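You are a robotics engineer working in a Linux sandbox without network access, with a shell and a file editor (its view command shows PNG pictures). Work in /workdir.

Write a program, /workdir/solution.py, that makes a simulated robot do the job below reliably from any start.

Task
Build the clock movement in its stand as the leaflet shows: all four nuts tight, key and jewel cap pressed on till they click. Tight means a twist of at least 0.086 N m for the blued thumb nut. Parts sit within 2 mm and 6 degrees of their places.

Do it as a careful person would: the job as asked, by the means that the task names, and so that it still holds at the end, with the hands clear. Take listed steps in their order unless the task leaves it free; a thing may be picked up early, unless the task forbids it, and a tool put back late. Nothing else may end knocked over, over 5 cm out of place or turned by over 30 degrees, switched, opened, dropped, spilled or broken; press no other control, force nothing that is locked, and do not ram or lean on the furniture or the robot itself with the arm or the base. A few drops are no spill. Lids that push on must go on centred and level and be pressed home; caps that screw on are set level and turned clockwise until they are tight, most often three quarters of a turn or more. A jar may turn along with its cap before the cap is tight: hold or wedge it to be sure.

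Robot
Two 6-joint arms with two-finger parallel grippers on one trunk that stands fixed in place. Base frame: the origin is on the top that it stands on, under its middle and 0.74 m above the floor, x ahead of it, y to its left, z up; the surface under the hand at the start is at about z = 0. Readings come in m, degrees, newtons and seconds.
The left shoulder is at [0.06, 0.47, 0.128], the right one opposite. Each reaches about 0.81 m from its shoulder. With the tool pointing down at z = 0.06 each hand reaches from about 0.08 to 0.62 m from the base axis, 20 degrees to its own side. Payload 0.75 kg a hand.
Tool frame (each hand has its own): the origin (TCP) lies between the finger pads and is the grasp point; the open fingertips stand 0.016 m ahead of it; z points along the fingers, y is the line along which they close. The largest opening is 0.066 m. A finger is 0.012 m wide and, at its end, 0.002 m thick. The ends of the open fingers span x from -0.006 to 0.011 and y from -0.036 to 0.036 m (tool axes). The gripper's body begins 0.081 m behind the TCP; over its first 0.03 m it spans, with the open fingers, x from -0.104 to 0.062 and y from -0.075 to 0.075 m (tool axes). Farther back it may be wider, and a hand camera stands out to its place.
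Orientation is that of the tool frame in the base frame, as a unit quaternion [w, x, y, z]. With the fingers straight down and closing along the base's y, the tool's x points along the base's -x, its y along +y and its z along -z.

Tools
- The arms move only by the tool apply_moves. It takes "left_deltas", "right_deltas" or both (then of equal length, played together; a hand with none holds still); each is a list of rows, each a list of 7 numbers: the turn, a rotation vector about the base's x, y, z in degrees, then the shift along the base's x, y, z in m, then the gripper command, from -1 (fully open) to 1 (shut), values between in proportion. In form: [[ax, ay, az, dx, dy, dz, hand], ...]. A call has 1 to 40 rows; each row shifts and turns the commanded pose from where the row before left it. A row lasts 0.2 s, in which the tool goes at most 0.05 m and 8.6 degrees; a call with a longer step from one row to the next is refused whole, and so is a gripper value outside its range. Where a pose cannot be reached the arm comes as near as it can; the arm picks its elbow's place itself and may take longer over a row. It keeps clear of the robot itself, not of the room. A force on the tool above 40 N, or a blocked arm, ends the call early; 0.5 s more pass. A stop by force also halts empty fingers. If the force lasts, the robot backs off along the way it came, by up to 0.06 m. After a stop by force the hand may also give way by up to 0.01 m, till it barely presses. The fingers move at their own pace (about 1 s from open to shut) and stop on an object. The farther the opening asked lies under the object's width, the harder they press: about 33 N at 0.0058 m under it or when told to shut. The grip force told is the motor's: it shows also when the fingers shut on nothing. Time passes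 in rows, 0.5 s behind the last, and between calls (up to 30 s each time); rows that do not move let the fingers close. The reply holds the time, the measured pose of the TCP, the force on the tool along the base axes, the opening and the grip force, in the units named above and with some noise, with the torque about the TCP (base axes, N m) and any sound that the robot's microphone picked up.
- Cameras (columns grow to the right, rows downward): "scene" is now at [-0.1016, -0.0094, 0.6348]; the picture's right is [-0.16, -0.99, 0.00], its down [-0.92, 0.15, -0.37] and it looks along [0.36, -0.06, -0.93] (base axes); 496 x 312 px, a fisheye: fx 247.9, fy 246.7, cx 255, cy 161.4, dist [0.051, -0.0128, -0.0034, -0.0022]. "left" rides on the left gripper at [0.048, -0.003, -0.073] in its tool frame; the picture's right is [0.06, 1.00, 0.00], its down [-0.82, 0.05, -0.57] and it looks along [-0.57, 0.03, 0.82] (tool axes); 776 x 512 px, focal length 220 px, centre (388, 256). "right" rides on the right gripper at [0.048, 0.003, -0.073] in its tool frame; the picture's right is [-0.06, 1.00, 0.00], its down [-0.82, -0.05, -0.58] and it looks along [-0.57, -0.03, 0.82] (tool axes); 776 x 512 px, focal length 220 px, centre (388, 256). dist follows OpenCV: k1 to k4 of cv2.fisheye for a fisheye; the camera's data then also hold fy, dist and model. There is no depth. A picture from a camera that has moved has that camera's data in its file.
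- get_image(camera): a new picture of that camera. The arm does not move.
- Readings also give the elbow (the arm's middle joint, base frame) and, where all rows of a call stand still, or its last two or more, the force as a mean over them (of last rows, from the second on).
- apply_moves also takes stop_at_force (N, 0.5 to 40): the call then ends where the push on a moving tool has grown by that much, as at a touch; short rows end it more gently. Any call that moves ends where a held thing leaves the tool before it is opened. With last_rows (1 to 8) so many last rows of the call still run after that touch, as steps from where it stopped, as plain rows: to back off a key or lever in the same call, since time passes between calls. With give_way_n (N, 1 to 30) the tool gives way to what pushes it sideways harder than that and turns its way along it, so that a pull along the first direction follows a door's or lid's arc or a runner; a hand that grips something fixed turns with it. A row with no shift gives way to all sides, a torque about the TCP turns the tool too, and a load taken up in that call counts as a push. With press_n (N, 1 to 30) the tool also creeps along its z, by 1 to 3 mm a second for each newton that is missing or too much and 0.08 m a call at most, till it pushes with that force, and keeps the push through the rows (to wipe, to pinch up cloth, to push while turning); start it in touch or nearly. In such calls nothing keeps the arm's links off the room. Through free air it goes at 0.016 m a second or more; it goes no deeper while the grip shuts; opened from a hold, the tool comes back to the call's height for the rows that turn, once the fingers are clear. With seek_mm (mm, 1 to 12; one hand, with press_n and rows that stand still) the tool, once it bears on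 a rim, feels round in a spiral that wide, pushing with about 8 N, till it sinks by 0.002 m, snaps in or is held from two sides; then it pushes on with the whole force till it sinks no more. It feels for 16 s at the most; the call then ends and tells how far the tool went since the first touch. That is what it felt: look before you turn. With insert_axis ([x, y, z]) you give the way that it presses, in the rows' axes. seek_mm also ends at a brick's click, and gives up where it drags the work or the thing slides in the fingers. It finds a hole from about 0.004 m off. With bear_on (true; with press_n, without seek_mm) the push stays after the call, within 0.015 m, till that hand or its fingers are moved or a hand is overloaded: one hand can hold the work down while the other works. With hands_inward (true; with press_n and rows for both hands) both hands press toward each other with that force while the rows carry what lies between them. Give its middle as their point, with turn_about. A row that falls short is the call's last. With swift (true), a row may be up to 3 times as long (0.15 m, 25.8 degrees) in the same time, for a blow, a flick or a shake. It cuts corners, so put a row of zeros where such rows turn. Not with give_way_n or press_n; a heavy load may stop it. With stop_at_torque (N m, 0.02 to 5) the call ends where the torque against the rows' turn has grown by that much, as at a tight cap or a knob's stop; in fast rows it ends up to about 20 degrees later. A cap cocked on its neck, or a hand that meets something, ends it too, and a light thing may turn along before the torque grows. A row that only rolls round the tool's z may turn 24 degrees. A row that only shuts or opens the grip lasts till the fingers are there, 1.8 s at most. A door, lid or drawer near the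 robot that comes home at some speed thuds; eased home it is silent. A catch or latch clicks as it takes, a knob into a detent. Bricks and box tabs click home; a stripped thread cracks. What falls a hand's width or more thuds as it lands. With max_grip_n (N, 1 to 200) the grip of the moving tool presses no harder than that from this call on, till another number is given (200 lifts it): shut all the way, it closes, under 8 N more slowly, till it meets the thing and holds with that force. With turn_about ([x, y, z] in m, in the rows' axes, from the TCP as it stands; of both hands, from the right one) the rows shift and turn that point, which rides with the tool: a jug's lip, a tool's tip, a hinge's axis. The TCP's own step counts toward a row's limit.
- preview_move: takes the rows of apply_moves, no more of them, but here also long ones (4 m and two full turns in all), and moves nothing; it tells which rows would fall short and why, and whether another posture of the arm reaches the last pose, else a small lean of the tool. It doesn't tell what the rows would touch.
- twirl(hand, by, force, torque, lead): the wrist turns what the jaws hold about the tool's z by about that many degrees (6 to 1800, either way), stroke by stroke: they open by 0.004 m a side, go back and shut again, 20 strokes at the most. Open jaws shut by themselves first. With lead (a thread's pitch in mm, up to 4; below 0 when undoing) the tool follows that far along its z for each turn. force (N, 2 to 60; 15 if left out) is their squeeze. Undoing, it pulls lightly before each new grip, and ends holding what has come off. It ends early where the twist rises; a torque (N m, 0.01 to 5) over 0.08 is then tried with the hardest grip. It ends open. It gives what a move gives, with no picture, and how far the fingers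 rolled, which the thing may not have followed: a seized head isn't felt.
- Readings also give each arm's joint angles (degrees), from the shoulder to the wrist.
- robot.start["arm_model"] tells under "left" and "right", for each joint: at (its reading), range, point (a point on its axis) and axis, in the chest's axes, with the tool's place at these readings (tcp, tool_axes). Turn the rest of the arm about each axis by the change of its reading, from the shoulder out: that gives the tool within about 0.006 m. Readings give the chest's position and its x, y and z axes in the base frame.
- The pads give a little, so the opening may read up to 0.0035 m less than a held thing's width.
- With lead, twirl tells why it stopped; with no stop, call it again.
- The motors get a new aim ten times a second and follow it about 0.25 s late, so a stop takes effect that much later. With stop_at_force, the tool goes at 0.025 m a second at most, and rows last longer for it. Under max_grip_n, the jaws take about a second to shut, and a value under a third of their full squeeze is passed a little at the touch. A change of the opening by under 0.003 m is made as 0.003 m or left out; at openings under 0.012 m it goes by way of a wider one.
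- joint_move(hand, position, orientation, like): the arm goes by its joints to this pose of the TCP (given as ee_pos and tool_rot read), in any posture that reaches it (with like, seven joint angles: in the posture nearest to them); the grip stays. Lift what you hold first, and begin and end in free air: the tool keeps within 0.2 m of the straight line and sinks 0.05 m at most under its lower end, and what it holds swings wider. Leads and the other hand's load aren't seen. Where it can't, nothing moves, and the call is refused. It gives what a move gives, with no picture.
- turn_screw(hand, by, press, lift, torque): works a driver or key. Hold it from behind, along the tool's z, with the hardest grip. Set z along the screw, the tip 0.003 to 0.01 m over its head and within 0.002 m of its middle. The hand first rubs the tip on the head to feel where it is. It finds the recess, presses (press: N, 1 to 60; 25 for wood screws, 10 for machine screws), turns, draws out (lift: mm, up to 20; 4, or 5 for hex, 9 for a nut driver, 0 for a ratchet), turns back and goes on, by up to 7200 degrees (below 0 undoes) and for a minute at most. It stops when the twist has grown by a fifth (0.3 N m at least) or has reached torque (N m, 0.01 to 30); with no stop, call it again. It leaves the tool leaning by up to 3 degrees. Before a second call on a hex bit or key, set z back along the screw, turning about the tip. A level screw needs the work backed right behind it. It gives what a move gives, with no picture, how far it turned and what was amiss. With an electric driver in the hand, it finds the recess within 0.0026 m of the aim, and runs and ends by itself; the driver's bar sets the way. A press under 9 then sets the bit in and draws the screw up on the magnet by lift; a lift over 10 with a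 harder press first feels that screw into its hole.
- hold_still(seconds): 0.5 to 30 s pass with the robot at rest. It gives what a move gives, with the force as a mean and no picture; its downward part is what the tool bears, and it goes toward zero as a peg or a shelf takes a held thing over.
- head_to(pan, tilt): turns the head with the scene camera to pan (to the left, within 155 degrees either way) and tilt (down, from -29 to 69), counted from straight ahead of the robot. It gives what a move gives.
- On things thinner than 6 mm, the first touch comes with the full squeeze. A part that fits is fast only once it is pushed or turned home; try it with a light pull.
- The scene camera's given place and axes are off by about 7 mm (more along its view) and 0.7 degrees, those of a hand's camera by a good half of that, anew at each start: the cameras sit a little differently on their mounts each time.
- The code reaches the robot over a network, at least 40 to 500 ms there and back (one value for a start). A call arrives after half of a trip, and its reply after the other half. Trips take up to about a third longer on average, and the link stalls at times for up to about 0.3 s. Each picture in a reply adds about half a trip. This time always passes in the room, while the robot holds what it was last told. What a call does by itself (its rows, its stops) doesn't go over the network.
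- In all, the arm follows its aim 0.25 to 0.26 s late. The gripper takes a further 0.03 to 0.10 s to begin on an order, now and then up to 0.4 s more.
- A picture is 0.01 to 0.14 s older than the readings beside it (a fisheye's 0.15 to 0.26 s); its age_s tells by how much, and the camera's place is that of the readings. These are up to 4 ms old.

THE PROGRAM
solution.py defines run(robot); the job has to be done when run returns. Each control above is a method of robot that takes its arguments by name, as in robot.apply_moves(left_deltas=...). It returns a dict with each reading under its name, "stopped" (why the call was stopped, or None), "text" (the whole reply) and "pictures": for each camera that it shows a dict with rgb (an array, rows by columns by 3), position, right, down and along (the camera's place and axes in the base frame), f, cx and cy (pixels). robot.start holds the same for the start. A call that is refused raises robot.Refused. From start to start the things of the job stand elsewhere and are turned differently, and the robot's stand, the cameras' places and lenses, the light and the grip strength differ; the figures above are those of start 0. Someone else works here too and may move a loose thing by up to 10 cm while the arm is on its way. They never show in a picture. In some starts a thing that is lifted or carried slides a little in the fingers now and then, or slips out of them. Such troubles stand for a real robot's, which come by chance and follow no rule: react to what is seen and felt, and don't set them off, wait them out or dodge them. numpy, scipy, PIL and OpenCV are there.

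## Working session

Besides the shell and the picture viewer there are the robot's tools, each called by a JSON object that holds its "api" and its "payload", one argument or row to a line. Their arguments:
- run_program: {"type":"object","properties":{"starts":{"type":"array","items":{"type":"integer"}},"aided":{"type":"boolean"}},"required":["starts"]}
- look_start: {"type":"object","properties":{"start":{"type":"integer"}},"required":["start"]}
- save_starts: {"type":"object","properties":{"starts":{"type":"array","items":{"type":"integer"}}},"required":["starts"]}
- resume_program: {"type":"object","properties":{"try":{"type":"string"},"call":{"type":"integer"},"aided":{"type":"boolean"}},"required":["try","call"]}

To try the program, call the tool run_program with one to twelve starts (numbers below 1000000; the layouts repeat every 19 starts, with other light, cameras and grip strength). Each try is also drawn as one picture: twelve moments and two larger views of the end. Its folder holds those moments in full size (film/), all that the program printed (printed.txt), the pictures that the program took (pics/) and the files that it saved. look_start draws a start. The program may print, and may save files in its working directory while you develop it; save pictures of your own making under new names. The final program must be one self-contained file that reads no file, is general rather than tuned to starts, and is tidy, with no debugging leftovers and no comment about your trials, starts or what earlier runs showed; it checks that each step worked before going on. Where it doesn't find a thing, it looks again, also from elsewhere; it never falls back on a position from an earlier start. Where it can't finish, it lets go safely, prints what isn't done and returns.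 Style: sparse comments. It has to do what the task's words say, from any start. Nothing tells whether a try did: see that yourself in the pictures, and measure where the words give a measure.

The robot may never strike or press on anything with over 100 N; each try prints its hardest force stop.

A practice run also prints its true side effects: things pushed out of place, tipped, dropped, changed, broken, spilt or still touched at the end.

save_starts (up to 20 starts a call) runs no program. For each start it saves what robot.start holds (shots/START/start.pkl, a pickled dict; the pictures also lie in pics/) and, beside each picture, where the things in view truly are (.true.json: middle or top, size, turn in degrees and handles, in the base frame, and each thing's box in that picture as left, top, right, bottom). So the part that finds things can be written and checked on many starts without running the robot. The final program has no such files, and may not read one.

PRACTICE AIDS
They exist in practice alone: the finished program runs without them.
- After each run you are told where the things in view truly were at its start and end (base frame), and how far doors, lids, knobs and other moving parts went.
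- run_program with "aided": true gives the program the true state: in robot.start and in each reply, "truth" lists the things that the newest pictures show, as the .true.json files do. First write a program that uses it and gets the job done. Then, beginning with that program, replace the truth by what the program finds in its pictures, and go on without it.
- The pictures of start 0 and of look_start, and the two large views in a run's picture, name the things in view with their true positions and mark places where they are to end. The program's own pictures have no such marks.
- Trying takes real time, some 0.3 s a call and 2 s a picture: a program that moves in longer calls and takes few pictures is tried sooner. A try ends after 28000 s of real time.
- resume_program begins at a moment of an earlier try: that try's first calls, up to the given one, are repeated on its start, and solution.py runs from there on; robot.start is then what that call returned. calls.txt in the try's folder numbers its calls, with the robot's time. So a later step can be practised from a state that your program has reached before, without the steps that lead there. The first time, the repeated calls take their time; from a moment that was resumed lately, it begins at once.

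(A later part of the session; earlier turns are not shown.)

```bash
cd /workdir; cat src/k_job.py; cat dev/full.py; cat dev/load.py; cat dev/edit.py; cat solution.py
```

```text
SQUAT, AWKWARD = 21, 6.0


class Job(Hands):
    """The assembly, step by step, with a check after each."""

    def __init__(self, robot):
        super().__init__(robot)
        self.todo = [(kind, seat) for kind in ORDER for seat in kind.seats]
        self.surveys, self.failed, self.flaws = 0, [], []
        self.arm, self.part = self.arms[0], None

    def build(self):
        self.find_all(self.calibrate())
        while self.todo:
            kind, seat = self.todo[0]
            if kind is BALANCE:
                with contextlib.suppress(Mishap):
                    if abs(self.square_anchor()) > 6:
                        self.flaws.append("the pallet anchor is askew")
            self.install(kind, seat)
            self.done.append(self.todo.pop(0))
            self.works, self.built = np.vstack([self.works, kind.cloud + seat[:3]]), assembly(self.done)

    def find_all(self, views=()):
        self.survey([kind for kind, _ in self.todo], self.surveys, views)
        self.surveys += 1

    def install(self, kind, seat):
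        self.failed, self.sounds = [], ""
        placed, lost = False, None
        for _ in range(12):
            try:
                if not placed:
                    self.ensure_known(kind, lost)
                    lost = None
                    placed = self.bring(kind, seat)
                if placed and self.secure(kind, seat):
                    return
            except Mishap as mishap:
                print(f"Trying again: {mishap}.")
                placed, lost = self.recover(kind, seat, placed)
        raise Unfinished(f"the {kind.name} could not be fitted")

    def ensure_known(self, kind, lost):
        """Looks for a lost part where it was last, and for a missing one all over the bench."""
        if lost is not None:
            self.search([kind], lost)
        for _ in range(3):
            if any(part.kind is kind for part in self.parts):
                return
            self.find_all()
        if not any(part.kind is kind for part in self.parts):
            raise Unfinished(f"the {kind.name} was not found")

    def bring(self, kind, seat):
        """Puts a part on its pin and returns True, or only moves it to where it is better to get at."""
        part, plan, direct = self.choose(kind, seat)
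        note(kind.name, 'at', part.middle.round(), 'tilt', round(part.tilt), plan.arm.name, plan.grasp.yaw, plan.grasp.pitch, 'cost', round(plan.cost, 1), 'direct' if direct else ('RELAY', plan.goal[:3, 3].round(), round(angle_between(plan.goal[:3, 2], UP))))
        self.part, self.arm = part, plan.arm
        self.failed.append((plan.arm, plan.grasp.pitch))
        hold = self.pick(part, plan)
        if direct:
            self.put_on(hold, seat)
            return True
        self.set_down(hold, plan.goal)
        self.failed.pop()
        return False

    def options(self, part, room, pitches=PITCHES):
        source = Site(part.squared(), room, 60, part.cloud())
        grips = part.kind.grips + UNDERSIDE_GRIPS.get(part.kind, []) * (pitches is UNDERHAND)
        return [(arm, grasp, (take[0] + 3 * self.failed.count((arm, grasp.pitch)), *take[1:]))
                for arm, grasp, take in takes(self.arms, part.kind, source, grips, pitches)]

    def seat_site(self, kind, seat, room):
        return Site(shifted(self.seat_pose(seat), UP * 2 * bool(kind.crown)), room, 70)

    def direct(self, part, seat, room):
        """The best plan straight to the seat; a squat part is only brought there with the hand near upright."""
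        pitches = [pitch for pitch in PITCHES if -40 < pitch < 50 or part.kind.height > SQUAT]
        return plans(self.options(part, room, pitches), self.seat_site(part.kind, seat, room), part.kind.spins)[:1]

    def choose(self, kind, seat):
        """The part and plan for this seat; the plan may lead to a stop on the way."""
        parts = sorted((part for part in self.parts if part.kind is kind), key=lambda part: part.tilt)
        for ground in (self.ground, self.layout.bare()):
            rooms = {part: Room(self.heights(part, ground)) for part in parts}
            ways = [(plan.cost, part, plan, True) for part in parts for plan in self.direct(part, seat, rooms[part])]
            for part, room in rooms.items():
                if all(cost > AWKWARD for cost, *_ in ways):
                    options = self.options(part, room) + self.options(part, room, UNDERHAND)
                    ways += [(cost + 2, part, plan, False) for cost, plan in self.relays(part, seat, options, room)]
                    ways = ways or [(99, part, plan, False) for plan in self.rightings(part, options, room)]
            if ways:
                return min(ways, key=lambda way: way[0])[1:]
        raise Unfinished(f"the {kind.name} cannot be got at")

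    def free_spots(self, part, near):
        """Places on the bare mat with room for a part and the fingers, the handiest first."""
        room = cv2.distanceTransform(np.uint8(self.heights(part) < 1), cv2.DIST_L2, 5)
        spots = lattice(330, 20) + [self.plate[0, 3] - 40, self.plate[1, 3] / 2, 0]
        spots = spots[spots[:, 0] > 90]
        space = room[cells(spots)] - part.kind.radius
        cost = np.linalg.norm((spots - near)[:, :2], axis=1) + 8 * np.maximum(55 - space, 0)
        chosen = []
        for spot in spots[np.argsort(cost)][space[np.argsort(cost)] > 18]:
            if all(norm(spot - other) > 50 for other in chosen):
                chosen.append(spot)
        return chosen[:8]

    def stops(self, kind, options, spot, room):
        """The best plan for each attitude in which a part can be left lying on a spot."""
        for way in [np.eye(3)] + resting_ways(kind)[:int(kind.height > SQUAT)]:
            tilt = angle_between(way[:, 2], UP)
            for yaw in range(0, 360, 30) if kind.period or tilt > 5 else [0]:
                where = laid(kind, rot_z(yaw) @ way, spot, 0)
                for plan in plans(options, Site(where, room, 60), kind.spins if kind.period or tilt < 5 else (0, 180))[:1]:
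                    plan.cost += tilt / 20
                    yield plan

    def relays(self, part, seat, options, room):
        """Plans that leave the part on a spot from which it can go to its seat, with the cost of both legs."""
        found = []
        for spot in self.free_spots(part, np.array([self.plate[0, 3] - 60, 0, 0])) if options else []:
            for first in sorted(self.stops(part.kind, options, spot, room), key=lambda plan: plan.cost)[:12]:
                found += [(first.cost + second.cost, first) for second in self.direct(Part(part.kind, first.goal), seat, room)]
            if len(found) > 5:
                break
        return found

    def rightings(self, part, options, room):
        spots = self.free_spots(part, np.array([self.plate[0, 3] - 60, part.middle[1] / 2, 0]))[:4]
        return next(filter(None, (righting_plans(options, part.kind, room, spot) for spot in spots)), [])[:1]

    def examine(self, kind, seat):
        """Like inspect, from other sides too if need be."""
        state = self.inspect(self.arm, kind, seat)
        for swivel in (0, 50, -50):
            if state is None:
                state = self.inspect(self.face_plate(self.seat_pose(seat)[:3, 3], swivel), kind, seat)
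        return state

    def face_plate(self, point, swivel):
        above = self.headroom()
        for arm in sorted(self.arms, key=lambda arm: arm.side * point[1]):
            tool = self.viewpoint(arm, point, 150, swivel, above)
            if tool is not None:
                self.park(self.other(arm))
                self.travel(arm, tool)
                self.arm = arm
                break
        return self.arm

    def secure(self, kind, seat):
        """Checks the part on its pin and does what it still needs; True once it is home."""
        tight = False
        for _ in range(5):
            state = self.examine(kind, seat)
            if state is None:
                raise Mishap(f"the {kind.name} is not on its pin")
            height, askew = state
            if kind is NUT and not (tight and height < 2.2):
                tight = self.tighten(seat, height)
            elif kind is ANCHOR and height < 1.5:
                self.square_anchor()
                return True
            elif abs(askew) > (5 if self.clicked else 3) or height > 1.8 and not kind.crown and kind is not NUT:
                self.adjust(kind, seat, height, askew)
            elif kind.crown and (not self.clicked or height > 2):
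                self.press(kind, seat, height)
            else:
                return True
        if height > 3:
            raise Unfinished(f"the {kind.name} does not go home")
        self.flaws.append(f"a {kind.name} may not be home")
        return True

    def adjust(self, kind, seat, height, askew):
        """Takes hold of a part on its pin again, turns it true and works it down."""
        part, room = Part(kind, self.seat_pose(seat) @ pose(rot_z(askew), UP * height)), Room(self.heights())
        found = plans(self.options(part, room), self.seat_site(kind, seat, room), [0])
        if not found:
            raise Unfinished(f"the {kind.name} cannot be set right")
        plan = found[0]
        plan.source, self.arm = part.squared(), plan.arm
        hold = self.take_hold(part, plan, seat)
        arm, descent, turned = plan.arm, Descent(plan.arm), plan.arm.tool
        pivot = part.pose[:3, 3]
        for angle in (-askew,) if height < 1.8 else (5, -5, -askew):
            turned_to = pose(rot_z(angle), pivot - rot_z(angle) @ pivot) @ turned
            for _ in range(3):
                descent.step(gap(turned_to, arm.tool), 0.6 * height * (arm.force[2] < 15), 0.8)
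        note('   adjust', round(height, 1), round(askew, 1), gap(arm.tool, turned).round(1))
        self.let_go(hold)

    def recover(self, kind, seat, placed):
        """Frees the hand and takes stock: whether the part is on its pin, and else where it was lost."""
        arm, hold, part = self.arm, self.hold, self.part
        if hold and arm.width > hold.plan.grasp.width - 4.5 and not placed:
            arm.lift(40)
            self.put_aside(hold)
            lost = None
        else:
            self.hold = None
            arm.set_opening(min(arm.width + 14, 66))
            arm.lift(55)
            arm.set_opening(66)
            lost = part.middle
            if part in self.parts:
                self.parts.remove(part)
        if lost is None or inside_stand(self.plate, lost, 40):
            self.calibration.commit(3)
            if self.learn_from(self.look(self.face_plate(self.plate[:3, 3], 0))) is None:
                self.calibration.commit(40)
                self.find_plate(self.arm, [self.plate])
                self.calibration.commit()
            if lost is not None and self.examine(kind, seat):
                return True, None
        return False, lost

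    def put_aside(self, hold):
        room, options = Room(self.heights()), [(hold.arm, hold.plan.grasp, (0, 0))]
        for spot in self.free_spots(hold.part, hold.arm.tool[:3, 3]):
            found = list(self.stops(hold.kind, options, spot, room)) or righting_plans(options, hold.kind, room, spot)
            if found:
                hold.plan = min(found, key=lambda plan: plan.cost)
                return self.set_down(hold, hold.plan.goal)
        raise Unfinished("there is no free place")

    def withdraw(self):
        """Leaves nothing in the fingers and takes the hands away."""
        if self.hold and self.hold.arm.width > self.hold.plan.grasp.width - 4.5:
            with contextlib.suppress(Mishap, Unfinished):
                self.put_aside(self.hold)
        for arm in self.arms:
            arm.set_opening(min(arm.width + 14, 66))
            self.park(arm)


def inside_stand(plate, point, margin):
    return (np.abs(apply(inverse(plate), point)[:2]) < np.array([88, 50]) + margin).all()


def run(robot):
    job = Job(robot)
    try:
        job.build()
        print(f"The movement is built, but {' and '.join(job.flaws)}." if job.flaws else "The movement is built.")
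    except (Unfinished, Mishap, robot.Refused, ValueError, cv2.error) as problem:
        print(f"Stopped: {problem}. Not done: {', '.join(kind.name for kind, _ in job.todo)}.")
        note(__import__('traceback').format_exc())
    job.withdraw()
from phys import *
import load,traceback
def run(robot):
    t=time.time();out=open('notes.txt','w');J=[]
    def note(*w):
        print(f'[{round(time.time()-t)}s {len(LOG)}p]',*w,file=out,flush=True)
    load.note=note
    realprint=print
    def tell(*w): realprint(*w);note('PRINT',*w)
    load.print=tell
    init=Job.__init__
    def patched(s,r): init(s,r);record(s);J.append(s)
    Job.__init__=patched
    follow=Hold.follow
    def follow2(s,view):
        LOG[-1].update(kind=s.kind.name,before=s.settled.copy());follow(s,view);LOG[-1]['after']=s.pose.copy()
    Hold.follow=follow2
    try: load.run(robot)
    except Exception: note(traceback.format_exc());realprint(traceback.format_exc()[-600:])
    finally:
        j=J[0];pickle.dump((j.calibration.held,j.ground.astype(np.float16)),open('state.pkl','wb'))
        save_log(robot.start.get('truth'));realprint('real',round(time.time()-t),'s',len(LOG),'pics')
import glob,sys,pickle,time
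from scipy.optimize import least_squares
sys.path.insert(0,'/workdir/dev')
_src=''.join(open(f).read()+'\n\n' for f in sorted(glob.glob('/workdir/src/*.py')))
open('/tmp/_all.py','w').write(_src)
exec(compile(_src,'/tmp/_all.py','exec'))
from plot import plot,grid
np.set_printoptions(precision=2,suppress=True,linewidth=200)
def draw(view,items,scale=3,box=None,label='',reach=2,size=None):
    """items: list of (shape,pose)"""
    outs=[view.outline(s,w) for s,w in items]
    if box is None:
        uv=np.vstack([o[2] for o in outs])
        if len(uv)==0: uv=np.array([[388,200.]])
        lo=uv.min(0)-10;hi=uv.max(0)+10
        if size: c=(lo+hi)/2;r=(hi-lo).max()/2;lo,hi=c-r,c+r
        box=(*lo,*hi)
    x0,y0,x1,y1=[int(v) for v in box]
    if size: scale=size/max(x1-x0,y1-y0)
    M=np.array([[scale,0,-(x0-.5)*scale-.5],[0,scale,-(y0-.5)*scale-.5]],float)
    im=cv2.warpAffine(view.rgb[...,::-1].copy(),M,(int((x1-x0)*scale),int((y1-y0)*scale)),flags=cv2.INTER_CUBIC)
    for (s,w),(keep,_,uv,n,wt) in zip(items,outs):
        if not len(keep): continue
        off,cl=view.nearest_edges(uv,n,s.rows[keep,11],reach)
        for p,o,c in zip(uv,off,cl):
            q=(M[:,:2]@p+M[:,2])
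            cv2.circle(im,(int(q[0]*16),int(q[1]*16)),16,(0,255,0) if abs(o)<.8 and c>.4 else (255,0,255),-1,cv2.LINE_AA,4)
    cv2.putText(im,label,(3,14),0,0.5,(0,0,0),3);cv2.putText(im,label,(3,14),0,0.5,(0,255,255));return im
def calibrate(build,g,views,poses,free,rounds=4,prior=None,lens=False,reach=2.0,verbose=True,sig=2.0):
    g=dict(g);g0=dict(g);poses=list(poses)
    for it in range(rounds):
        S=build(g);V=[build({**g,k:g[k]+1e-4}) for k in free];n=len(free)+2*lens
        H=np.eye(n)/sig**2;b=np.zeros(n);b[:len(free)]=[(g0[k]-g[k])/sig**2 for k in free];sc=[]
        if lens:H[-2,-2]=H[-1,-1]=1e-3
        for i,v in enumerate(views):
            pr=prior(i) if prior else (None,None)
            F=fit(S,[v],poses[i],pr[0],pr[1],reaches=(reach+.5,reach,1.5));poses[i]=w=F.pose;sc.append(F.score)
            keep,pts,uv,nm,wt=v.outline(S,w);off,cl=v.nearest_edges(uv,nm,S.rows[keep,11],reach)
            tc=inverse(v.pose)@w;eye=inverse(tc)[:3,3]
            Jg=[((v.pixels(apply(tc,s.seen_from(eye)[0][keep]))-uv)*nm).sum(1)/1e-4 for s in V]
            if lens: d=(uv-v.centre);Jg+=[(d*nm).sum(1)/v.f,(d*nm).sum(1)*(d**2).sum(1)/v.f**2/100]
            P=S.seen_from(eye)[0][keep]
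            Jp=[((v.project(apply(nudged(w,e*1e-4),P))-uv)*nm).sum(1)/1e-4 for e in np.eye(6)]
            Jg=np.array(Jg).T;Jp=np.array(Jp).T;W=wt*cl/(1+(off/(.35*reach))**2)
            A=Jp.T@(Jp*W[:,None])+(pr[0] if pr[0] is not None else np.eye(6)*1e-4);B=Jp.T@(Jg*W[:,None]);K=np.linalg.solve(A,B)
            gp=Jp.T@(W*off)-(pr[0]@gap(w,pr[1]) if pr[0] is not None else 0)
            H+=Jg.T@(Jg*W[:,None])-B.T@K;b+=Jg.T@(W*off)-K.T@gp
        d=np.linalg.solve(H,b)
        for k,e in zip(free,d): g[k]+=e
    sd=np.sqrt(np.diag(np.linalg.inv(H)))
    if verbose: print(' '.join(f'{k}={g[k]:.2f}({s:.2f})' for k,s in zip(free,sd)),'lens' if lens else '',d[len(free):],'score',np.round(sc,2))
    return g,poses
def edit(f,*pairs):
    f='/workdir/src/'+f;s=open(f).read()
    for a,b in pairs:
        if isinstance(a,tuple):
            i=s.index(a[0]);j=s.index(a[1],i) if a[1] else len(s);s=s[:i]+b+s[j:]
        else:
            assert s.count(a)==1,(f,a,s.count(a));s=s.replace(a,b)
    open(f,'w').write(s)
import sys;sys.path.insert(0,'/workdir/dev')
from full import run
```

```bash
cd /workdir; cat src/d_shapes.py src/f_plan.py
```

```text
PLATE_TOP = 24.0
ARBOR = (-50.2, 0.0)
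PINS = [(-22.0, 0.0), (2.66, 0.0), (24.3, 0.0), (43.45, 0.0), (62.5, 0.0)]
STUDS = [(x, y) for x in (-50.2, 13.5) for y in (-33.1, 33.1)]
FINGER_OUTLINE = [(-25.2, 6.6, -50), (-1.6, 0, 15.2), (7.3, 0.1, 15.5), (8.2, 1.7, 15.5), (17.2, 21.2, -29),
                  (25.5, 19, -38), (25.5, 200, -38)]


def finger_shape(width):
    shape = Shape(1.3)
    for side in (-1, 1):
        for a, b, outward in (((6.4, 0.11, 15.43), (-0.7, 0.01, 15.22), (0, -side, 0)),
                              ((-2.3, 0.2, 13.2), (-22.9, 5.96, -43.5), (0, -side, 0)),
                              ((8.5, 2.27, 14.04), (15.03, 16.49, -18.23), (1, 0, 0))):
            shape.line(*[(x, side * (width / 2 + y), z) for x, y, z in (a, b)], outward, sign=-1)
    return shape


def plate_shape(pins=True):
    shape, long, wide, corner = Shape(2.0), 78, 42, 8.2
    for k in (-1, 1):
        shape.line((corner - long, k * wide, 0), (long - corner, k * wide, 0), (0, k, 0), sign=1)
        shape.line((k * long, corner - wide, 0), (k * long, wide - corner, 0), (k, 0, 0), sign=1)
        shape.line((-80, k * 49.85, -5), (80, k * 49.85, -5), (0, k, 0), weight=0.5)
        shape.line((k * 87.75, -44, -5), (k * 87.75, 44, -5), (k, 0, 0), weight=0.5)
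    for (i, j), start in zip(((1, 1), (-1, 1), (-1, -1), (1, -1)), (0, 90, 180, 270)):
        shape.ring(corner, 0, (i * (long - corner), j * (wide - corner)), (start, start + 90), sign=1)
    posts = [(ARBOR, 2.25, 62, 1.45), (PINS[4], 1.27, 57.7, 0.7)]
    posts += [(at, 1.27, 43.1, 0.7) for at in PINS[:4]] + [(at, 2.25, 53, 1.6) for at in STUDS]
    for at, radius, height, tip in posts * pins:
        shape.wall(radius, 1, 38, at).ring(radius, 0, at, sign=-1).ring(tip, height, at, weight=2)
        shape.solid(radius, 0, height - 1.5, at).solid(tip, 0, height, at)
    return shape


def tube(shape, radius, z0, z1, bore=0.0, foot=0.5):
    shape.wall(radius, z0 + 0.3, z1 - 0.3).solid(radius, z0, z1).ring(radius, z1)
    if foot:
        shape.ring(radius, z0, weight=foot)
    if bore:
        shape.ring(bore, z1, sign=-1, weight=2, face=UP)
    return shape


def barrel_shape():
    shape = tube(tube(Shape(1.5), 4.97, 16.1, 20, 2.6), 20.8, 3.4, 16.1)
    return shape.ring(23.4, 3.4, weight=0.4).solid(23.4, 0.8, 3.4)


def wheel_shape(level, outer, inner):
    shape = tube(Shape(1.0), 3.55, level + 1, 37, 1.41, foot=0).ring(outer, level, weight=0.4)
    shape.ring(inner, level, face=UP).ring(inner, level - 2, face=-UP).solid(outer, level - 2, level, bore=inner)
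    shape.ring(5.66, level, weight=0.5).solid(5.4, level - 2, level)
    return shape.wall(4.4, 1, level - 4, weight=0.7).solid(4.4, 0, level - 2).ring(4.4, 0, weight=0.3)


def anchor_shape():
    shape = Shape(0.8).wall(3.87, 0.3, 36.7, weight=0.5).ring(3.87, 0, weight=0.5).ring(3.87, 37)
    shape.solid(3.87, 0, 37).ring(1.48, 37, sign=-1, weight=2)
    for k in (-1, 1):
        knees = np.array([(-0.05, 3.8 * k), (-4.97, 11.78 * k), (-12.98, 14.08 * k)])
        for a, b in zip(knees, knees[1:]):
            bar(shape, a, b, 1.49, 29.9, 32, 0.8)
    return shape


def bar(shape, a, b, half, z0, z1, trim):
    a, b = np.array(a, float), np.array(b, float)
    along = np.r_[unit(b - a), 0]
    for out in (np.cross(UP, along), np.cross(along, UP)):
        for z, weight in ((z1, 1), (z0, 0.5)):
            shape.line(np.r_[a, z] + out * half + along * trim, np.r_[b, z] + out * half - along * trim, out, weight=weight)
    for t in np.linspace(0, 1, int(norm(b - a) / half * 1.2) + 2):
        shape.solid(half, z0, z1, a + (b - a) * t)


def pillar_shape():
    shape = Shape(1.0).wall(4.75, 5, 15).wall(4.75, 23, 33).wall(5.55, 18, 20).solid(4.75, 0, 35)
    shape.ring(5.45, 37.5).wall(5.45, 35, 37.5).solid(5.45, 35, 37.5, bore=3.6).ring(3.43, 38, sign=-1, weight=1.5, face=UP)
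    return shape.ring(5.45, 0.5).wall(5.45, 0.5, 3).solid(5.45, 0.5, 3).ring(3.43, 0, sign=-1, weight=1.5, face=-UP)


def bridge_shape(plain, jewelled, bars):
    shape = Shape(1.2)
    for at in plain + jewelled:
        shape.ring(6.8, 5, at).ring(6.8, 0, at, weight=0.5).solid(6.8, 0, 5, at)
        if at in plain:
            shape.ring(2.85, 5, at, weight=1.5)
        else:
            shape.ring(3.7, 5, at, weight=1.5).ring(1.94, 5, at, sign=-1)
    for a, b in bars:
        bar(shape, a, b, 4.85, 0, 4.6, 6)
    return shape


def nut_shape():
    shape = tube(Shape(1.0), 9, 3.9, 11, 2.77, foot=0.4).solid(6, 0, 3.9)
    return shape.ring(2.77, 0, sign=-1, weight=2, face=-UP)


def ratchet_shape():
    return tube(Shape(1.0), 6.44, 3.6, 8, 2.64).ring(14.5, 3.6).ring(14.5, 0.7).solid(14.5, 0.7, 3.6)


def balance_shape():
    shape = tube(Shape(1.0), 4.24, 6, 9, 1.52, foot=0).solid(4.24, 0, 9).solid(16.04, 3, 6.1, bore=13.2)
    return shape.ring(16.04, 6.1).ring(13.2, 6.1).ring(16.04, 3, weight=0.6)


def cap_shape():
    return tube(Shape(0.8), 5.5, 0, 7.66, foot=0.6).ring(2.73, 8, weight=1.5)


def key_shape():
    shape = Shape(1.0).wall(4.74, 0.3, 16).solid(4.74, 0, 16).ring(4.74, 0).ring(3.87, 20.1, weight=0.7).solid(3.87, 0, 20.1)
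    for at in ((-12.65, 22.2), (12.65, 22.2)):
        shape.solid(9.25, -1.8, 1.8, at, upright=True)
        for k in (-1, 1):
            shape.ring(9.25, 1.8 * k, at, upright=True)
    return shape


class Kind:
    """A kind of part. Grips are (fingertips' place, width, cost), seats are (x, y, z, top of the pin)."""

    def __init__(self, name, shape, grips, seats, period=0, headings=None, entry=3.0, crown=0.0):
        self.name, self.shape, self.grips, self.seats, self.period = name, shape, grips, seats, period
        self.headings, self.entry, self.crown = headings or range(0, 360, 15), entry, crown
        self.cloud = shape.cloud()
        self.height = self.cloud[:, 2].max()
        self.middle = np.array([0, 0, self.height / 2])
        self.radius = np.hypot(*self.cloud[:, :2].T).max()
        self.spins = range(0, 360, period or 15)


def wheel_kind(name, pin, level, outer, inner, tips):
    return Kind(name, wheel_shape(level, outer, inner), [((0, 0, tips), 7, 0)], [(*PINS[pin], 0, 43.1)])


PLATE, PLATE_RIM = plate_shape(), plate_shape(False)
ENDS, JEWELS = [(0, -33.1), (0, 33.1)], [(x - 13.5, 0) for x, _ in PINS]
SPOKES = [((0, 0), end) for end in ENDS]
BAR_GRIPS = [((0, y, 1.5), 9.7, 0) for y in (-17, 17)]
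BARREL = Kind("spring barrel", barrel_shape(), [((0, 0, 7), 41.6, 0)], [(*ARBOR, 0, 62)])
LARGE = wheel_kind("large wheel", 0, 19.55, 20.05, 17.16, 28)
MEDIUM = wheel_kind("medium wheel", 1, 23.6, 17, 14.16, 29.5)
SMALL = wheel_kind("small wheel", 2, 27.65, 14.5, 11.63, 32)
ESCAPE = wheel_kind("escape wheel", 3, 31.65, 10.35, 8.07, 34.3)
ANCHOR = Kind("pallet anchor", anchor_shape(), [((0, 0, 34.6), 7.7, 0), ((0, 0, 20), 7.7, 2)], [(*PINS[4], 0, 57.7)], 360)
PILLAR = Kind("pillar", pillar_shape(), [((0, 0, 28), 10, 0)], [(*at, 0, 53) for at in STUDS])
CROSS = Kind("cross bridge", bridge_shape(ENDS, JEWELS, SPOKES + [JEWELS[:2], JEWELS[2:4], JEWELS[3:]]), BAR_GRIPS,
             [(13.5, 0, 38, 57.7)], 360, (90, 270), 7.5)
STRAIGHT = Kind("straight bridge", bridge_shape(ENDS + [(0, 0)], [], SPOKES), BAR_GRIPS, [(*ARBOR, 38, 62)], 180, (90, 270), 12)
NUT = Kind("thumb nut", nut_shape(), [((0, 0, 6), 18.5, 0)], [(*at, 43, 53) for at in STUDS], entry=2.5)
BALANCE = Kind("balance wheel", balance_shape(), [((0, 0, 2.2), 32, 0), ((0, 0, 3.5), 32, 0.7)], [(*PINS[4], 43, 57.7)])
RATCHET = Kind("ratchet wheel", ratchet_shape(), [((0, 0, 5.4), 12.9, 0)], [(*ARBOR, 43, 62)])
CAP = Kind("jewel cap", cap_shape(), [((0, 0, 3.5), 11.5, 0)], [(*PINS[4], 53.3, 57.7)], entry=1.5, crown=8)
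KEY = Kind("winding key", key_shape(), [((0, 0, 11), 9.5, 0), ((0, 0, 4.5), 9.5, 0.5)], [(*ARBOR, 51, 62)], 180, (0, 90, 180, 270), crown=20.1)
UNDERSIDE_GRIPS = {BARREL: [((0, 0, 7), 46.8, 0)], ANCHOR: [((0, 0, 12), 7.7, 0)], NUT: [((0, 0, 8), 18.5, 0)],
                   CROSS: [((0, y, 3.3), 9.7, 0) for y in (-17, 17)], BALANCE: [((0, 0, 6.5), 32, 0)],
                   RATCHET: [((0, 0, 4.5), 29, 0)], CAP: [((0, 0, 4.5), 11.5, 0)],
                   **{wheel: [((0, 0, 8), 8.8, 0)] for wheel in (LARGE, MEDIUM, SMALL, ESCAPE)}}
REVERSIBLE = (PILLAR, STRAIGHT)
ORDER = [BARREL, LARGE, MEDIUM, SMALL, ESCAPE, ANCHOR, PILLAR, CROSS, STRAIGHT, NUT, BALANCE, RATCHET, CAP, KEY]
TIP = np.array([2.9, 0.0, 15.3])
PITCHES = (-62, -55, -45, -35, -22, -10, 0, 10, 20, 32, 42, 55)
UNDERHAND = [sign * pitch for pitch in range(70, 181, 10) for sign in (1, -1)]
PLAYS = ((14, 0), (8, 0.8))
MAP_ORIGIN, MAP_SIZE = np.array([-150, -700]), np.array([950, 1400])


def cells(points):
    at = np.clip(points[..., :2] - MAP_ORIGIN + 0.5, 0, MAP_SIZE - 1).astype(int)
    return at[..., 0], at[..., 1]


def stamp(heights, points):
    np.maximum.at(heights, cells(points), points[:, 2])
    return heights


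def widened(heights, margin):
    return cv2.dilate(heights, cv2.getStructuringElement(cv2.MORPH_ELLIPSE, (2 * margin + 1,) * 2))


def box_points(low, high, step):
    axes = [np.linspace(a, b, int((b - a) / step) + 2) for a, b in zip(low, high)]
    points = np.array(list(itertools.product(*axes)))
    return points[((points == low) | (points == high)).any(1)]


@functools.lru_cache(None)
def finger_points(width):
    slices = [box_points((-1.6 - 0.3 * back, 0.1 * back, 15.3 - back),
                         (7.6 + 0.22 * back, min(1.7 + 0.44 * back, 28), 15.3 - back), 3 + back / 6)
              for back in (0, 2, 4, 7, 10, 14, 18, 24, 30, 38, 46, 56, 70)]
    one = np.unique(np.vstack(slices), axis=0) + [0, width / 2, 0]
    return np.vstack([one, one * [1, -1, 1]])


BODY = np.vstack([box_points(*corners, 14) for corners in (
    ((-28, -75, -100), (28, 75, -81)), ((36, -14, -100), (62, 14, -73)), ((-104, -25, -150), (-40, 25, -85)),
    ((-35, -35, -220), (35, 35, -150)))])
STAND = np.vstack([PLATE.cloud(), box_points((-88, -50, 0), (88, 50, 0), 0.7)])


class Part:
    """One loose part."""

    def __init__(self, kind, where):
        self.kind, self.pose, self.merit, self.usual = kind, where, 0.0, True

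    @property
    def middle(self):
        return apply(self.pose, self.kind.middle)

    @property
    def tilt(self):
        return angle_between(self.pose[:3, 2], UP)

    def cloud(self):
        return apply(self.pose, self.kind.cloud)

    def squared(self):
        """Its pose, with a round part spun so that its y lies level and a reversible one counted as right way up."""
        if self.kind in REVERSIBLE and self.tilt > 90:
            return Part(self.kind, self.pose @ pose(rot_y(180), 2 * self.kind.middle)).squared()
        if self.kind.period:
            return self.pose
        return pose(rot_z(heading(self.pose[:3, 2]) * (self.tilt > 3)) @ rot_y(self.tilt * (self.tilt > 3)), self.pose[:3, 3])


class Room:
    """Height maps that tell how freely the hand can come down to a pose."""

    def __init__(self, heights):
        self.maps = [widened(heights, margin) for margin in (1, 3, 6, 10)]

    def crowding(self, tool, width, play):
        """0 where there is plenty of room, more where it is tight, None where the hand would touch, open or shut."""
        fingers, shut, body = apply(tool, finger_points(round(width + play))), finger_points(round(width)), apply(tool, BODY)
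        free, free_shut = self.margins(fingers), self.margins(apply(tool, shut[shut[:, 2] < 3]))
        above = (body[:, 2] - self.maps[3][cells(body)]).min()
        if not free or not free_shut or above < 4:
            return None
        return (0, 4, 1.2, 0.3, 0)[free] + 3 * (free_shut == 1) + 2 * max(0, 1 - above / 15)

    def margins(self, points):
        at = cells(points)
        return sum((points[:, 2] - heights[at]).min() > 0.8 for heights in self.maps)


def clearance(tool, width, heights):
    fingers = apply(tool, finger_points(round(width)))
    return (fingers[:, 2] - heights[cells(fingers)]).min()


class Grasp:
    """A way to hold a kind of part: the tool's pose in the part's frame."""

    def __init__(self, grip, yaw, pitch):
        self.point, self.width, self.cost = np.array(grip[0], float), grip[1], grip[2] + abs(pitch - 10) / 20 + 2 * (pitch > 40)
        axes = hand_axes(yaw, pitch)
        self.tool, self.yaw, self.pitch = pose(axes, self.point - axes @ TIP), yaw, pitch


def strain(arm, tool, rise=0.0):
    """How awkward a pose and the way up from it are for the arm; None if out of reach."""
    cost = 0.0
    for where in (tool, shifted(tool, UP * rise)):
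        q = joints_for(arm.side, where, 590)
        if q is None or q[4] < 15:
            return None
        span = norm(where[:3, 3] - 200 * where[:3, 2] - shoulder(arm.side))
        cost = max(cost, max(0, span - 540) / 40 + max(0, 35 - q[4]) / 10 + (q[3] / 70) ** 2 + (q[5] / 170) ** 4)
    return cost


class Site:
    """A part at a pose among other things, and the cost of holding it there."""

    def __init__(self, where, room, rise, cloud=np.zeros((0, 3))):
        self.pose, self.room, self.rise = where, room, rise
        self.own = stamp(np.full(MAP_SIZE, -99, np.float32), cloud)

    def cost(self, arm, grasp, spin=0):
        tool = self.pose @ pose(rot_z(spin)) @ grasp.tool
        effort = strain(arm, tool, self.rise) if tool[2, 2] < -0.42 else None
        if effort is not None:
            for play, extra in PLAYS:
                crowding = self.room.crowding(tool, grasp.width, play)
                if crowding is not None and clearance(tool, grasp.width + play, self.own) > 0:
                    grazing = np.clip(3 - clearance(tool, grasp.width + 4, self.own), 0, 3)
                    yield effort + crowding + extra + grazing, play, spin

    def best(self, arm, grasp, spins=(0,)):
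        """The least cost with its play of the fingers and its spin of the part."""
        return min((option for spin in spins for option in self.cost(arm, grasp, spin)), default=(np.inf, 0, 0))


class Plan:
    def __init__(self, arm, grasp, take, put, where):
        self.arm, self.grasp, self.cost = arm, grasp, grasp.cost + take[0] + put[0]
        self.opening, self.release = grasp.width + take[1], grasp.width + put[1]
        self.goal, self.spin = where, put[2]


def takes(arms, kind, source, grips, pitches):
    """The grasps that suit a site; of a round part, only the best heading for each grip and pitch."""
    for arm, grip, pitch in itertools.product(arms, grips, pitches):
        grasps = [Grasp(grip, yaw, pitch) for yaw in kind.headings]
        options = sorted(((source.best(arm, grasp), grasp) for grasp in grasps), key=lambda option: option[0])
        for take, grasp in options if kind.period else options[:1]:
            if take[0] < np.inf:
                yield arm, grasp, take


def plans(options, goal, spins):
    """The ways to bring a part to a site with one of these takes, cheapest first."""
    found = [Plan(arm, grasp, take, goal.best(arm, grasp, spins), goal.pose) for arm, grasp, take in options]
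    return sorted((plan for plan in found if plan.cost < np.inf), key=lambda plan: plan.cost)


def laid(kind, axes, spot, level):
    """The pose in which a part so turned has its middle over the spot and rests on the level."""
    points = kind.cloud @ axes.T
    middle = (points.min(0) + points.max(0)) / 2
    return pose(axes, (spot[0] - middle[0], spot[1] - middle[1], level - points[:, 2].min()))


def righting_plans(options, kind, room, spot):
    """The ways to let a part go over a spot as nearly upright as the hand can lean, best first."""
    found = []
    for (arm, grasp, take), yaw, lean in itertools.product(options, (-45, 0, 45), range(-60, 71, 10)):
        axes = hand_axes(heading(spot - shoulder(arm.side)) + yaw, lean) @ grasp.tool[:3, :3].T
        for drop in (0, 8, 16, 24):
            where = laid(kind, axes, spot, drop)
            effort = strain(arm, where @ grasp.tool, 50)
            crowding = effort is not None and room.crowding(where @ grasp.tool, grasp.width, 14)
            if crowding is not None and effort is not None:
                cost = effort + crowding + drop / 8 + angle_between(axes[:, 2], UP) / 3
                found.append(Plan(arm, grasp, (take[0] - grasp.cost, *take[1:]), (cost, 14, 0), where))
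                break
    return sorted(found, key=lambda plan: plan.cost)
```

```bash
cd /workdir; cat src/g_recog.py src/i_scout.py src/h_bench.py
```

```text
REST_TOP = 18.0
FAINT, FAIR, SURE, CERTAIN = 0.2, 0.38, 0.5, 0.6
BRIDGES, AIRY = (CROSS, STRAIGHT), (LARGE, MEDIUM, SMALL, ESCAPE, ANCHOR, STRAIGHT)
TINTS = {BARREL: (0.14, 0), LARGE: (0.3, 0), MEDIUM: (0.32, 0), SMALL: (0.32, 0), ANCHOR: (0, 0.18), PILLAR: (0.72, 0),
         NUT: (0, 0.75), BALANCE: (0.01, 0.07), CAP: (0, 0.72), KEY: (0.72, 0)}


@functools.lru_cache(None)
def resting_ways(kind):
    """The rotations in which a kind of part can lie on a level top."""
    solids = kind.shape.solids
    middles = np.array([np.array([x, y, (z0 + z1) / 2])[[0, 2, 1] if upright else [0, 1, 2]] for x, y, _, _, z0, z1, upright in solids])
    centre = np.average(middles, 0, (solids[:, 2] ** 2 - solids[:, 3].clip(0) ** 2) * (solids[:, 5] - solids[:, 4]))
    hull = ConvexHull(kind.cloud)
    corners, ways = kind.cloud[hull.vertices] - centre, []
    downs = hull.equations[:, :3]
    if not kind.period:
        downs = np.c_[np.hypot(downs[:, 0], downs[:, 1]), 0 * downs[:, 0], downs[:, 2]]
    heights = (downs @ corners.T).max(1)
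    for down, height in sorted(zip(downs, heights), key=lambda pair: pair[1]):
        way = swing(down + [1e-4, 0, 0], -UP)
        twins = [down, down * [-1, -1, 1]] if kind.period == 180 else [down]
        rocked = [rot_y(k) @ way for k in (-3, 3)] + [turn(np.array(k) * 2) @ way for k in itertools.product((-1, 1), (-1, 0, 1), (0,)) if kind.period]
        if all((corners @ -other[2]).max() > height for other in rocked) and \
                all(angle_between(twin, -other[2]) > 12 for twin in twins for other in ways):
            ways.append(way)
    return ways


def attitudes(kind, usual):
    """Rotations to try when looking for a part: as it usually stands, or fallen and propped up."""
    if usual:
        ways = [rot_x(90) if kind is KEY else np.eye(3)]
        return [rot_z(yaw) @ way for way in ways for yaw in (range(0, 360 if kind is KEY else kind.period, 10) or [0])]
    ways = resting_ways(kind) + [rot_y(tilt) for tilt in (15, 32) if not kind.period]
    if kind is KEY:
        ways += [turn(lean) @ rot_x(90) for lean in ((18, 0, 0), (-18, 0, 0), (0, 18, 0), (0, -18, 0))]
    return [rot_z(yaw) @ way for way in ways for yaw in (range(0, 360, 15) if kind.period or abs(way[2, 2]) < 0.99 else [0])]


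def best_views(views, spot, count=4):
    ranked = []
    for view in views:
        uv = view.project(spot + lattice(12, 12) + UP * 14)
        far = norm(view.pose[:3, 3] - spot)
        if far < 380 and view.clear(uv).mean() > 0.7:
            at = uv.clip(0, view.size - 1).astype(int)
            ranked.append((far + 150 * (view.trust[at[:, 1], at[:, 0]] == 0).mean(), len(ranked), view))
    return [view for *_, view in sorted(ranked)[:count]]


def off_colour(kind, stuff, slack):
    """How far the shares of brass and blue among these pixels are from the kind's."""
    shares = [(stuff == material).sum() / max(len(stuff), 1) for material in (BRASS, BLUE)]
    return np.maximum(np.abs(np.sqrt(shares) - np.sqrt(TINTS.get(kind, (0, 0)))) - slack, 0).sum()


def merit(part, views):
    """How well a part's edges, outline and colours agree with the views; about 0.5 to 0.8 for a true one."""
    scores, weights = [0.0], [0.01]
    for view in views:
        found = fit(part.kind.shape, [view], part.pose, spread(0.3, (2, 2, 0.5)), reaches=(3.5, 2.5, 1.5, 1.5))
        window, mask = silhouette(view, apply(found.pose, part.kind.cloud))
        odd, inner = view.odd[window], (mask > 0) & (view.materials[window] != UNSEEN)
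        outer = (cv2.dilate(mask, np.ones((13, 13))) > cv2.dilate(mask, np.ones((7, 7)))) & (view.trust[window] > 0)
        if found.seen > 0.15 and view.clear(view.project(part.cloud()[::9])).mean() > 0.7:
            spill = odd[outer].sum() / (outer.sum() + 5) - 0.12 * (part.kind in BRIDGES)
            empty = max((0.55 if part.kind in AIRY else 0.85) - odd[inner].mean(), 0)
            scores.append(found.score - 0.6 * max(spill, 0) - 0.7 * empty - off_colour(part.kind, view.materials[window][inner], 0.17))
            weights.append(norm(view.pose[:3, 3] - part.middle) ** -2 * 1e4)
    return np.average(scores, weights=weights)


def match(kind, views, spot, levels, usual):
    """The part of this kind that fits best near a spot."""
    offsets, starts = lattice(9 + kind.radius / 2.5, 1.5), []
    for axes, level in itertools.product(attitudes(kind, usual), levels):
        where = laid(kind, axes, spot, level)
        for some in (views[:3], views[:1]) if usual and not kind.period else (views[:3],):
            scores = scan(kind.shape, some, where, offsets)
            starts.append((scores.max(), len(starts), shifted(where, offsets[scores.argmax()])))
    prior = spread((0.5, 0.5, 6), (5, 5, 1)) if usual else spread(6, (5, 5, 2.5))
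    parts = [Part(kind, fit(kind.shape, views, where, prior).pose) for *_, where in sorted(starts)[::-1][:2 if usual else 6]]
    for part in parts:
        part.merit, part.usual = merit(part, views) - (0 if usual else 0.02 + 0.04 * (part.tilt > 150)), usual
    return max(parts, key=lambda part: part.merit)


def matches(layout, spot, kinds, usual):
    views = best_views(layout.views, spot)
    floor, stuff = layout.level(spot + lattice(8 if usual else 20, 8)), [np.zeros(0)]
    for view in views:
        near = covered(view, spot + box_points((-10, -10, floor.min()), (10, 10, 36), 40))
        stuff.append(view.materials[near & view.odd & (view.trust > 0)])
    stuff = np.concatenate(stuff)
    return [match(kind, views, spot, {*floor, *[REST_TOP] * (kind in BRIDGES and bool(floor.max()))}, usual)
            for kind in kinds if len(stuff) > 12 * len(views) * kind.radius / 5 > 0 and off_colour(kind, stuff, 0.38) == 0]


def overlap(a, b):
    return norm((a.middle - b.middle)[:2]) < max(0.7 * max(a.kind.radius, b.kind.radius), 9) + 8 * (max(a.tilt, b.tilt) > 40)


def assign(candidates, wanted):
    """The best choice of candidates for the wanted kinds, with no two in one place."""
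    groups = []
    for part in sorted((part for part in candidates if part.merit > FAINT), key=lambda part: -part.merit):
        home = next((group for group in groups if overlap(part, group[0])), None)
        groups.append([part]) if home is None else home.append(part)
    table = [[next((part for part in group if part.kind is kind), None) for kind in wanted] for group in groups]
    gains = np.reshape([[part.merit - FAINT if part else 0 for part in row] for row in table], (len(groups), len(wanted)))
    return [table[i][j] for i, j in zip(*linear_sum_assignment(gains, maximize=True)) if table[i][j]]


def recognise(layout, wanted, spots, thorough=False):
    """Finds parts of the wanted kinds among the spots; a kind is listed as often as it is wanted."""
    candidates = []
    for usual in (True, False):
        enough = CERTAIN + 0.1 if thorough else CERTAIN if usual else SURE - 0.07
        for spot in spots:
            sure = [part for part in assign(candidates, wanted) if part.merit > enough]
            kinds = [kind for kind in ORDER if wanted.count(kind) > sum(part.kind is kind for part in sure)]
            if kinds and not any(np.hypot(*(part.cloud() - spot)[:, :2].T).min() < 9 for part in sure):
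                candidates += matches(layout, spot, kinds, usual)
    return assign(candidates, wanted)
class Scout(Bench):
    """Finding the loose parts."""

    layout = None

    def viewpoint(self, arm, spot, height, swivel, above):
        away = spot - shoulder(arm.side)
        for pitch in (20, 32, 5, -10, 42) if norm(away[:2]) > 230 else (-10, -20, 5):
            tool = aimed(arm, spot, hand_axes(heading(away) + swivel, pitch), height / np.cos(np.radians(pitch)), 105)
            for lift in (0, 25, 50):
                lifted = shifted(tool, UP * lift)
                q = joints_for(arm.side, lifted, 585)
                if q is not None and q[4] > 15 and above(lifted) > 25 and lifted[2, 3] > 80:
                    return lifted
        return None

    def look_at(self, sights, height):
        """Takes a picture of each (spot, swivel of the hand) with the nearer arm that can."""
        above, poses, views = self.headroom(), {arm: [] for arm in self.arms}, []
        for spot, swivel in sights:
            for arm in sorted(self.arms, key=lambda arm: arm.side * spot[1]):
                tool = self.viewpoint(arm, spot * [1, 1, 0], height, swivel * arm.side, above)
                if tool is not None:
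                    poses[arm].append(tool)
                    break
        for arm in sorted(self.arms, key=lambda arm: abs(arm.tool[1, 3])):
            while poses[arm]:
                self.park(self.other(arm))
                nearest = np.argmin([norm(gap(tool, arm.tool)) for tool in poses[arm]])
                if self.travel(arm, poses[arm].pop(nearest), 125):
                    views.append(self.look(arm))
        return views

    def bench_sights(self, turn_no):
        """Spots all over the bench; each further round looks from elsewhere."""
        swivel, shift = ((0, 0), (50, 45), (-50, -35))[turn_no % 3]
        spots = [np.array([x, y, 0]) for x in np.linspace(85, self.plate[0, 3] + 205, 4) - max(shift, 0) * 0.5
                 for y in np.linspace(-420, 420, 8) + shift]
        spots = [spot for spot in spots if min(norm((spot - shoulder(side))[:2]) for side in (1, -1)) > 190]
        spots += [shoulder(side) + rot_z(side * angle)[:, 0] * 155 for side in (1, -1) for angle in (5, 38, 70, 100)]
        return [(spot, swivel) for spot in spots]

    def identify(self, layout, wanted):
        """Adds the wanted parts that the layout shows, after a closer look at the doubtful ones."""
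        wanted, spots = list(wanted), layout.spots()
        for _ in range(3):
            found = recognise(layout, wanted, spots)
            sure = [part for part in found if part.merit > SURE and part.usual]
            doubts = [part.middle * [1, 1, 0] for part in found if part not in sure]
            for view in self.look_at(itertools.product(doubts, (-35, 35)), 150):
                layout.add(view)
            for part in sure:
                wanted.remove(part.kind)
            closer = [part for part in recognise(layout, wanted, doubts, thorough=True) if part.merit > FAIR]
            note('identify', len(spots), len(sure), [(p.kind.name, p.middle.round(), round(p.tilt), round(p.merit, 2)) for p in found if p not in sure], '->',
                 [(p.kind.name, p.middle.round(), round(p.tilt), round(p.merit, 2)) for p in closer])
            for part in closer:
                wanted.remove(part.kind)
            for part in sure + closer:
                self.parts.append(part)
                layout.explain(part)
            if not wanted or not doubts:
                break
            spots = [spot for spot in layout.spots() if all(norm(spot - doubt) > 15 for doubt in doubts)]

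    def survey(self, wanted, turn_no, views=()):
        """Maps the whole bench and finds all the wanted parts anew."""
        layout = Layout([*views, *self.look_at(self.bench_sights(turn_no), 195)], self.plate)
        self.parts, self.ground = [], layout.bare()
        self.identify(layout, wanted)
        self.ground, self.layout = layout.ground(), layout
        layout.views = []

    def search(self, wanted, near):
        """Looks for parts round a place, among the known ones."""
        sights = [(near, 0)] + [(near + rot_z(angle)[:, 0] * 85, swivel) for angle, swivel in zip(range(0, 360, 72), (30, -30) * 3)]
        layout = Layout(self.look_at(sights, 185), self.plate, self.layout)
        for part in self.parts:
            layout.explain(part)
        self.identify(layout, wanted)
STILL = np.zeros(6)
TRAVEL = 165.0
HAND = np.vstack([BODY, finger_points(66)[::3], finger_points(0)[::3]])


def aimed(arm, point, axes, distance, row=140):
    """The tool's pose that shows a point at this distance and picture row."""
    ray = arm.lens[:3, :3] @ unit([0, (row - 256) / 220, 1])
    return pose(axes, np.array(point, float) - axes @ (arm.lens[:3, 3] + distance * ray))


def assembly(steps):
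    """The plate's shape with these parts on their seats."""
    shape = PLATE
    for kind, seat in steps:
        shape = shape.joined(kind.shape, seat[:3], 0.5 * (kind in (*BRIDGES, NUT)))
    return shape


class Bench:
    """Both arms, their calibration and the plate."""

    def __init__(self, robot):
        self.robot = robot
        self.arms = [Arm(robot, name, self.take) for name in ("right", "left")]
        self.calibration = Calibration(self.arms)
        self.done, self.built, self.works, self.sounds = [], PLATE, STAND, ""
        self.parts, self.ground = [], fine(FIXED)

    def take(self, reply):
        self.sounds += str(reply.get("heard") or "")
        for arm in self.arms:
            arm.take(reply)

    @property
    def plate(self):
        return self.calibration.plate

    @property
    def clicked(self):
        return "snap" in self.sounds or "click" in self.sounds

    def other(self, arm):
        return self.arms[arm is self.arms[0]]

    def park(self, arm):
        home = pose(hand_axes(40 * arm.side), (290, -340 * arm.side, 230))
        if norm(gap(home, arm.tool)[3:]) > 40:
            self.travel(arm, home)

    def heights(self, without=None, ground=None):
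        heights = stamp((self.ground if ground is None else ground).copy(), apply(self.plate, self.works))
        for part in self.parts:
            if part is not without:
                stamp(heights, part.cloud())
        return heights

    def headroom(self):
        """A function that tells how far a hand at a pose is above everything near it."""
        heights = cv2.dilate(self.heights(), np.ones((31, 31)))

        def above(tool):
            points = apply(tool, HAND)
            return (points[:, 2] - heights[cells(points)]).min()
        return above

    def travel(self, arm, target, level=TRAVEL):
        """Rises, crosses over on a way that is free and comes down on the target."""
        here, above, routes = arm.tool, self.headroom(), []
        for detour, top in itertools.product((False, True), (level, level + 45, level + 90)):
            rise, sink = ([arm.raised(tool, z) for z in np.arange(top, tool[2, 3] + 5, -25)] for tool in (here, target))
            via = [pose(hand_axes(55 * arm.side), (240, -190 * arm.side, top))] * detour
            stops = [(rise + [here])[0], *via, (sink + [target])[0]]
            crossing = [tool for leg in zip(stops, stops[1:]) for tool in arm.arc(*leg)]
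            tight = sum(above(tool) < 10 + 35 * (arm.grip == 1) for tool in crossing)
            routes.append((tight + 1.5 * detour, len(routes), [*rise[::-1], *crossing, *sink[1:], target]))
            if not tight:
                break
        return arm.go(*min(routes)[2], speed=40, within=14)

    def look(self, arm):
        arm.rows([STILL] * 2)
        return arm.look()

    def see_plate(self, view):
        expected = self.calibration.expected(view)
        doubt = np.sqrt(np.diag(np.linalg.inv(expected))[3:].sum())
        prior, starts = expected / 25, [self.plate]
        if doubt > 2:
            offsets, rough = lattice(min(3 * doubt, 60), 1.5), []
            for yaw, rise in itertools.product(*[(0,) if doubt < 8 else (-1, 0, 1)] * 2):
                where = nudged(self.plate, np.array([0, 0, 3.5 * yaw, 0, 0, 9 * rise]))
                scores = scan(PLATE_RIM, [view], where, offsets)
                rough.append((scores.max(), shifted(where, offsets[scores.argmax()])))
            for _, where in sorted(rough, key=lambda pair: -pair[0])[:3]:
                starts += [where, fit(PLATE_RIM, [view], where, prior, self.plate, (10, 7, 5, 3, 2)).pose]
        found = max((fit(self.built, [view], where, prior, self.plate) for where in starts), key=lambda f: f.score)
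        return found, prior

    def learn_from(self, view):
        """Improves the calibration and returns the plate's pose as this view has it, or None."""
        found, prior = self.see_plate(view)
        if found.score < 0.38 or found.seen < 0.1:
            return None
        seen = inverse(view.pose) @ found.pose
        self.calibration.add_plate(view, found, prior)
        self.calibration.solve()
        return view.arm.place(view).pose @ seen

    def plate_looks(self, arm):
        middle = self.plate[:3, 3] + UP * 10
        ahead = heading(middle - shoulder(arm.side))
        for yaw, pitch, roll, distance, row in itertools.product((-70, -35, 0, 35, 70), (-15, 5, 25, 40), (-20, 0, 20),
                                                                 (150, 190, 240), (100, 150)):
            tool = aimed(arm, middle, hand_axes(ahead + yaw, pitch, roll), distance, row)
            q = joints_for(arm.side, tool, 585)
            if q is not None and q[4] > 25 and abs(q[3]) < 70 and tool[2, 3] > 125 and (tool @ arm.lens)[2, 3] > 135:
                yield tool

    def find_plate(self, arm, guesses=()):
        self.park(self.other(arm))
        for pan, tilt in ((0, 66), (20, 55), (-20, 55)):
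            self.park(arm)
            self.take(self.robot.head_to(pan=pan, tilt=tilt))
            for guess in [*guesses, *plate_guesses(self.robot.get_image(camera="scene")["pictures"]["scene"])]:
                middle = guess[:3, 3]
                if not self.travel(arm, aimed(arm, middle, hand_axes(heading(middle - shoulder(arm.side)) - 40 * arm.side, 20), 210, 125)):
                    continue
                view, scores = self.look(arm), []
                ways = [guess @ pose(rot_z(half)) for half in (0, 180)]
                for way in ways:
                    self.calibration.restart(way)
                    scores.append(self.see_plate(view)[0].score)
                self.calibration.restart(ways[np.argmax(scores)])
                if self.learn_from(view) is not None:
                    return
        raise Unfinished("the plate was not found")

    def calibrate(self):
        """Learns the arms' errors and the plate's pose; returns the views it took."""
        views = []
        for arm in self.arms:
            self.park(arm)
            for _ in range(2):
                self.calibration.add_fingers(self.look(arm))
                self.calibration.solve()
        self.calibration.commit()
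        self.find_plate(self.arms[0])
        for arm in self.arms:
            self.park(self.other(arm))
            looks, good = list(self.plate_looks(arm)), 0
            looks.sort(key=lambda tool: abs(tool[2, 3] - 170) + 200 * abs(tool[2, 2] + 0.92))
            for attempt in range(min(20, len(looks))):
                gains = [self.calibration.gain(arm, tool) for tool in (looks if good else looks[:1])]
                if self.travel(arm, looks.pop(int(np.argmax(gains))), 140):
                    view = self.look(arm)
                    views.append(view)
                    good += self.learn_from(view) is not None
                    if good < 4:
                        self.calibration.add_fingers(view)
                if good == 9:
                    break
            if good < 4:
                raise Unfinished(f"the {arm.name} arm could not be calibrated")
            arm.mat = mat_colour([view for view in views if view.arm is arm])
        self.calibration.solve()
        self.calibration.commit()
        return [view.arm.place(view) for view in views]


class Unfinished(Exception):
    pass


class Mishap(Exception):
    pass
```

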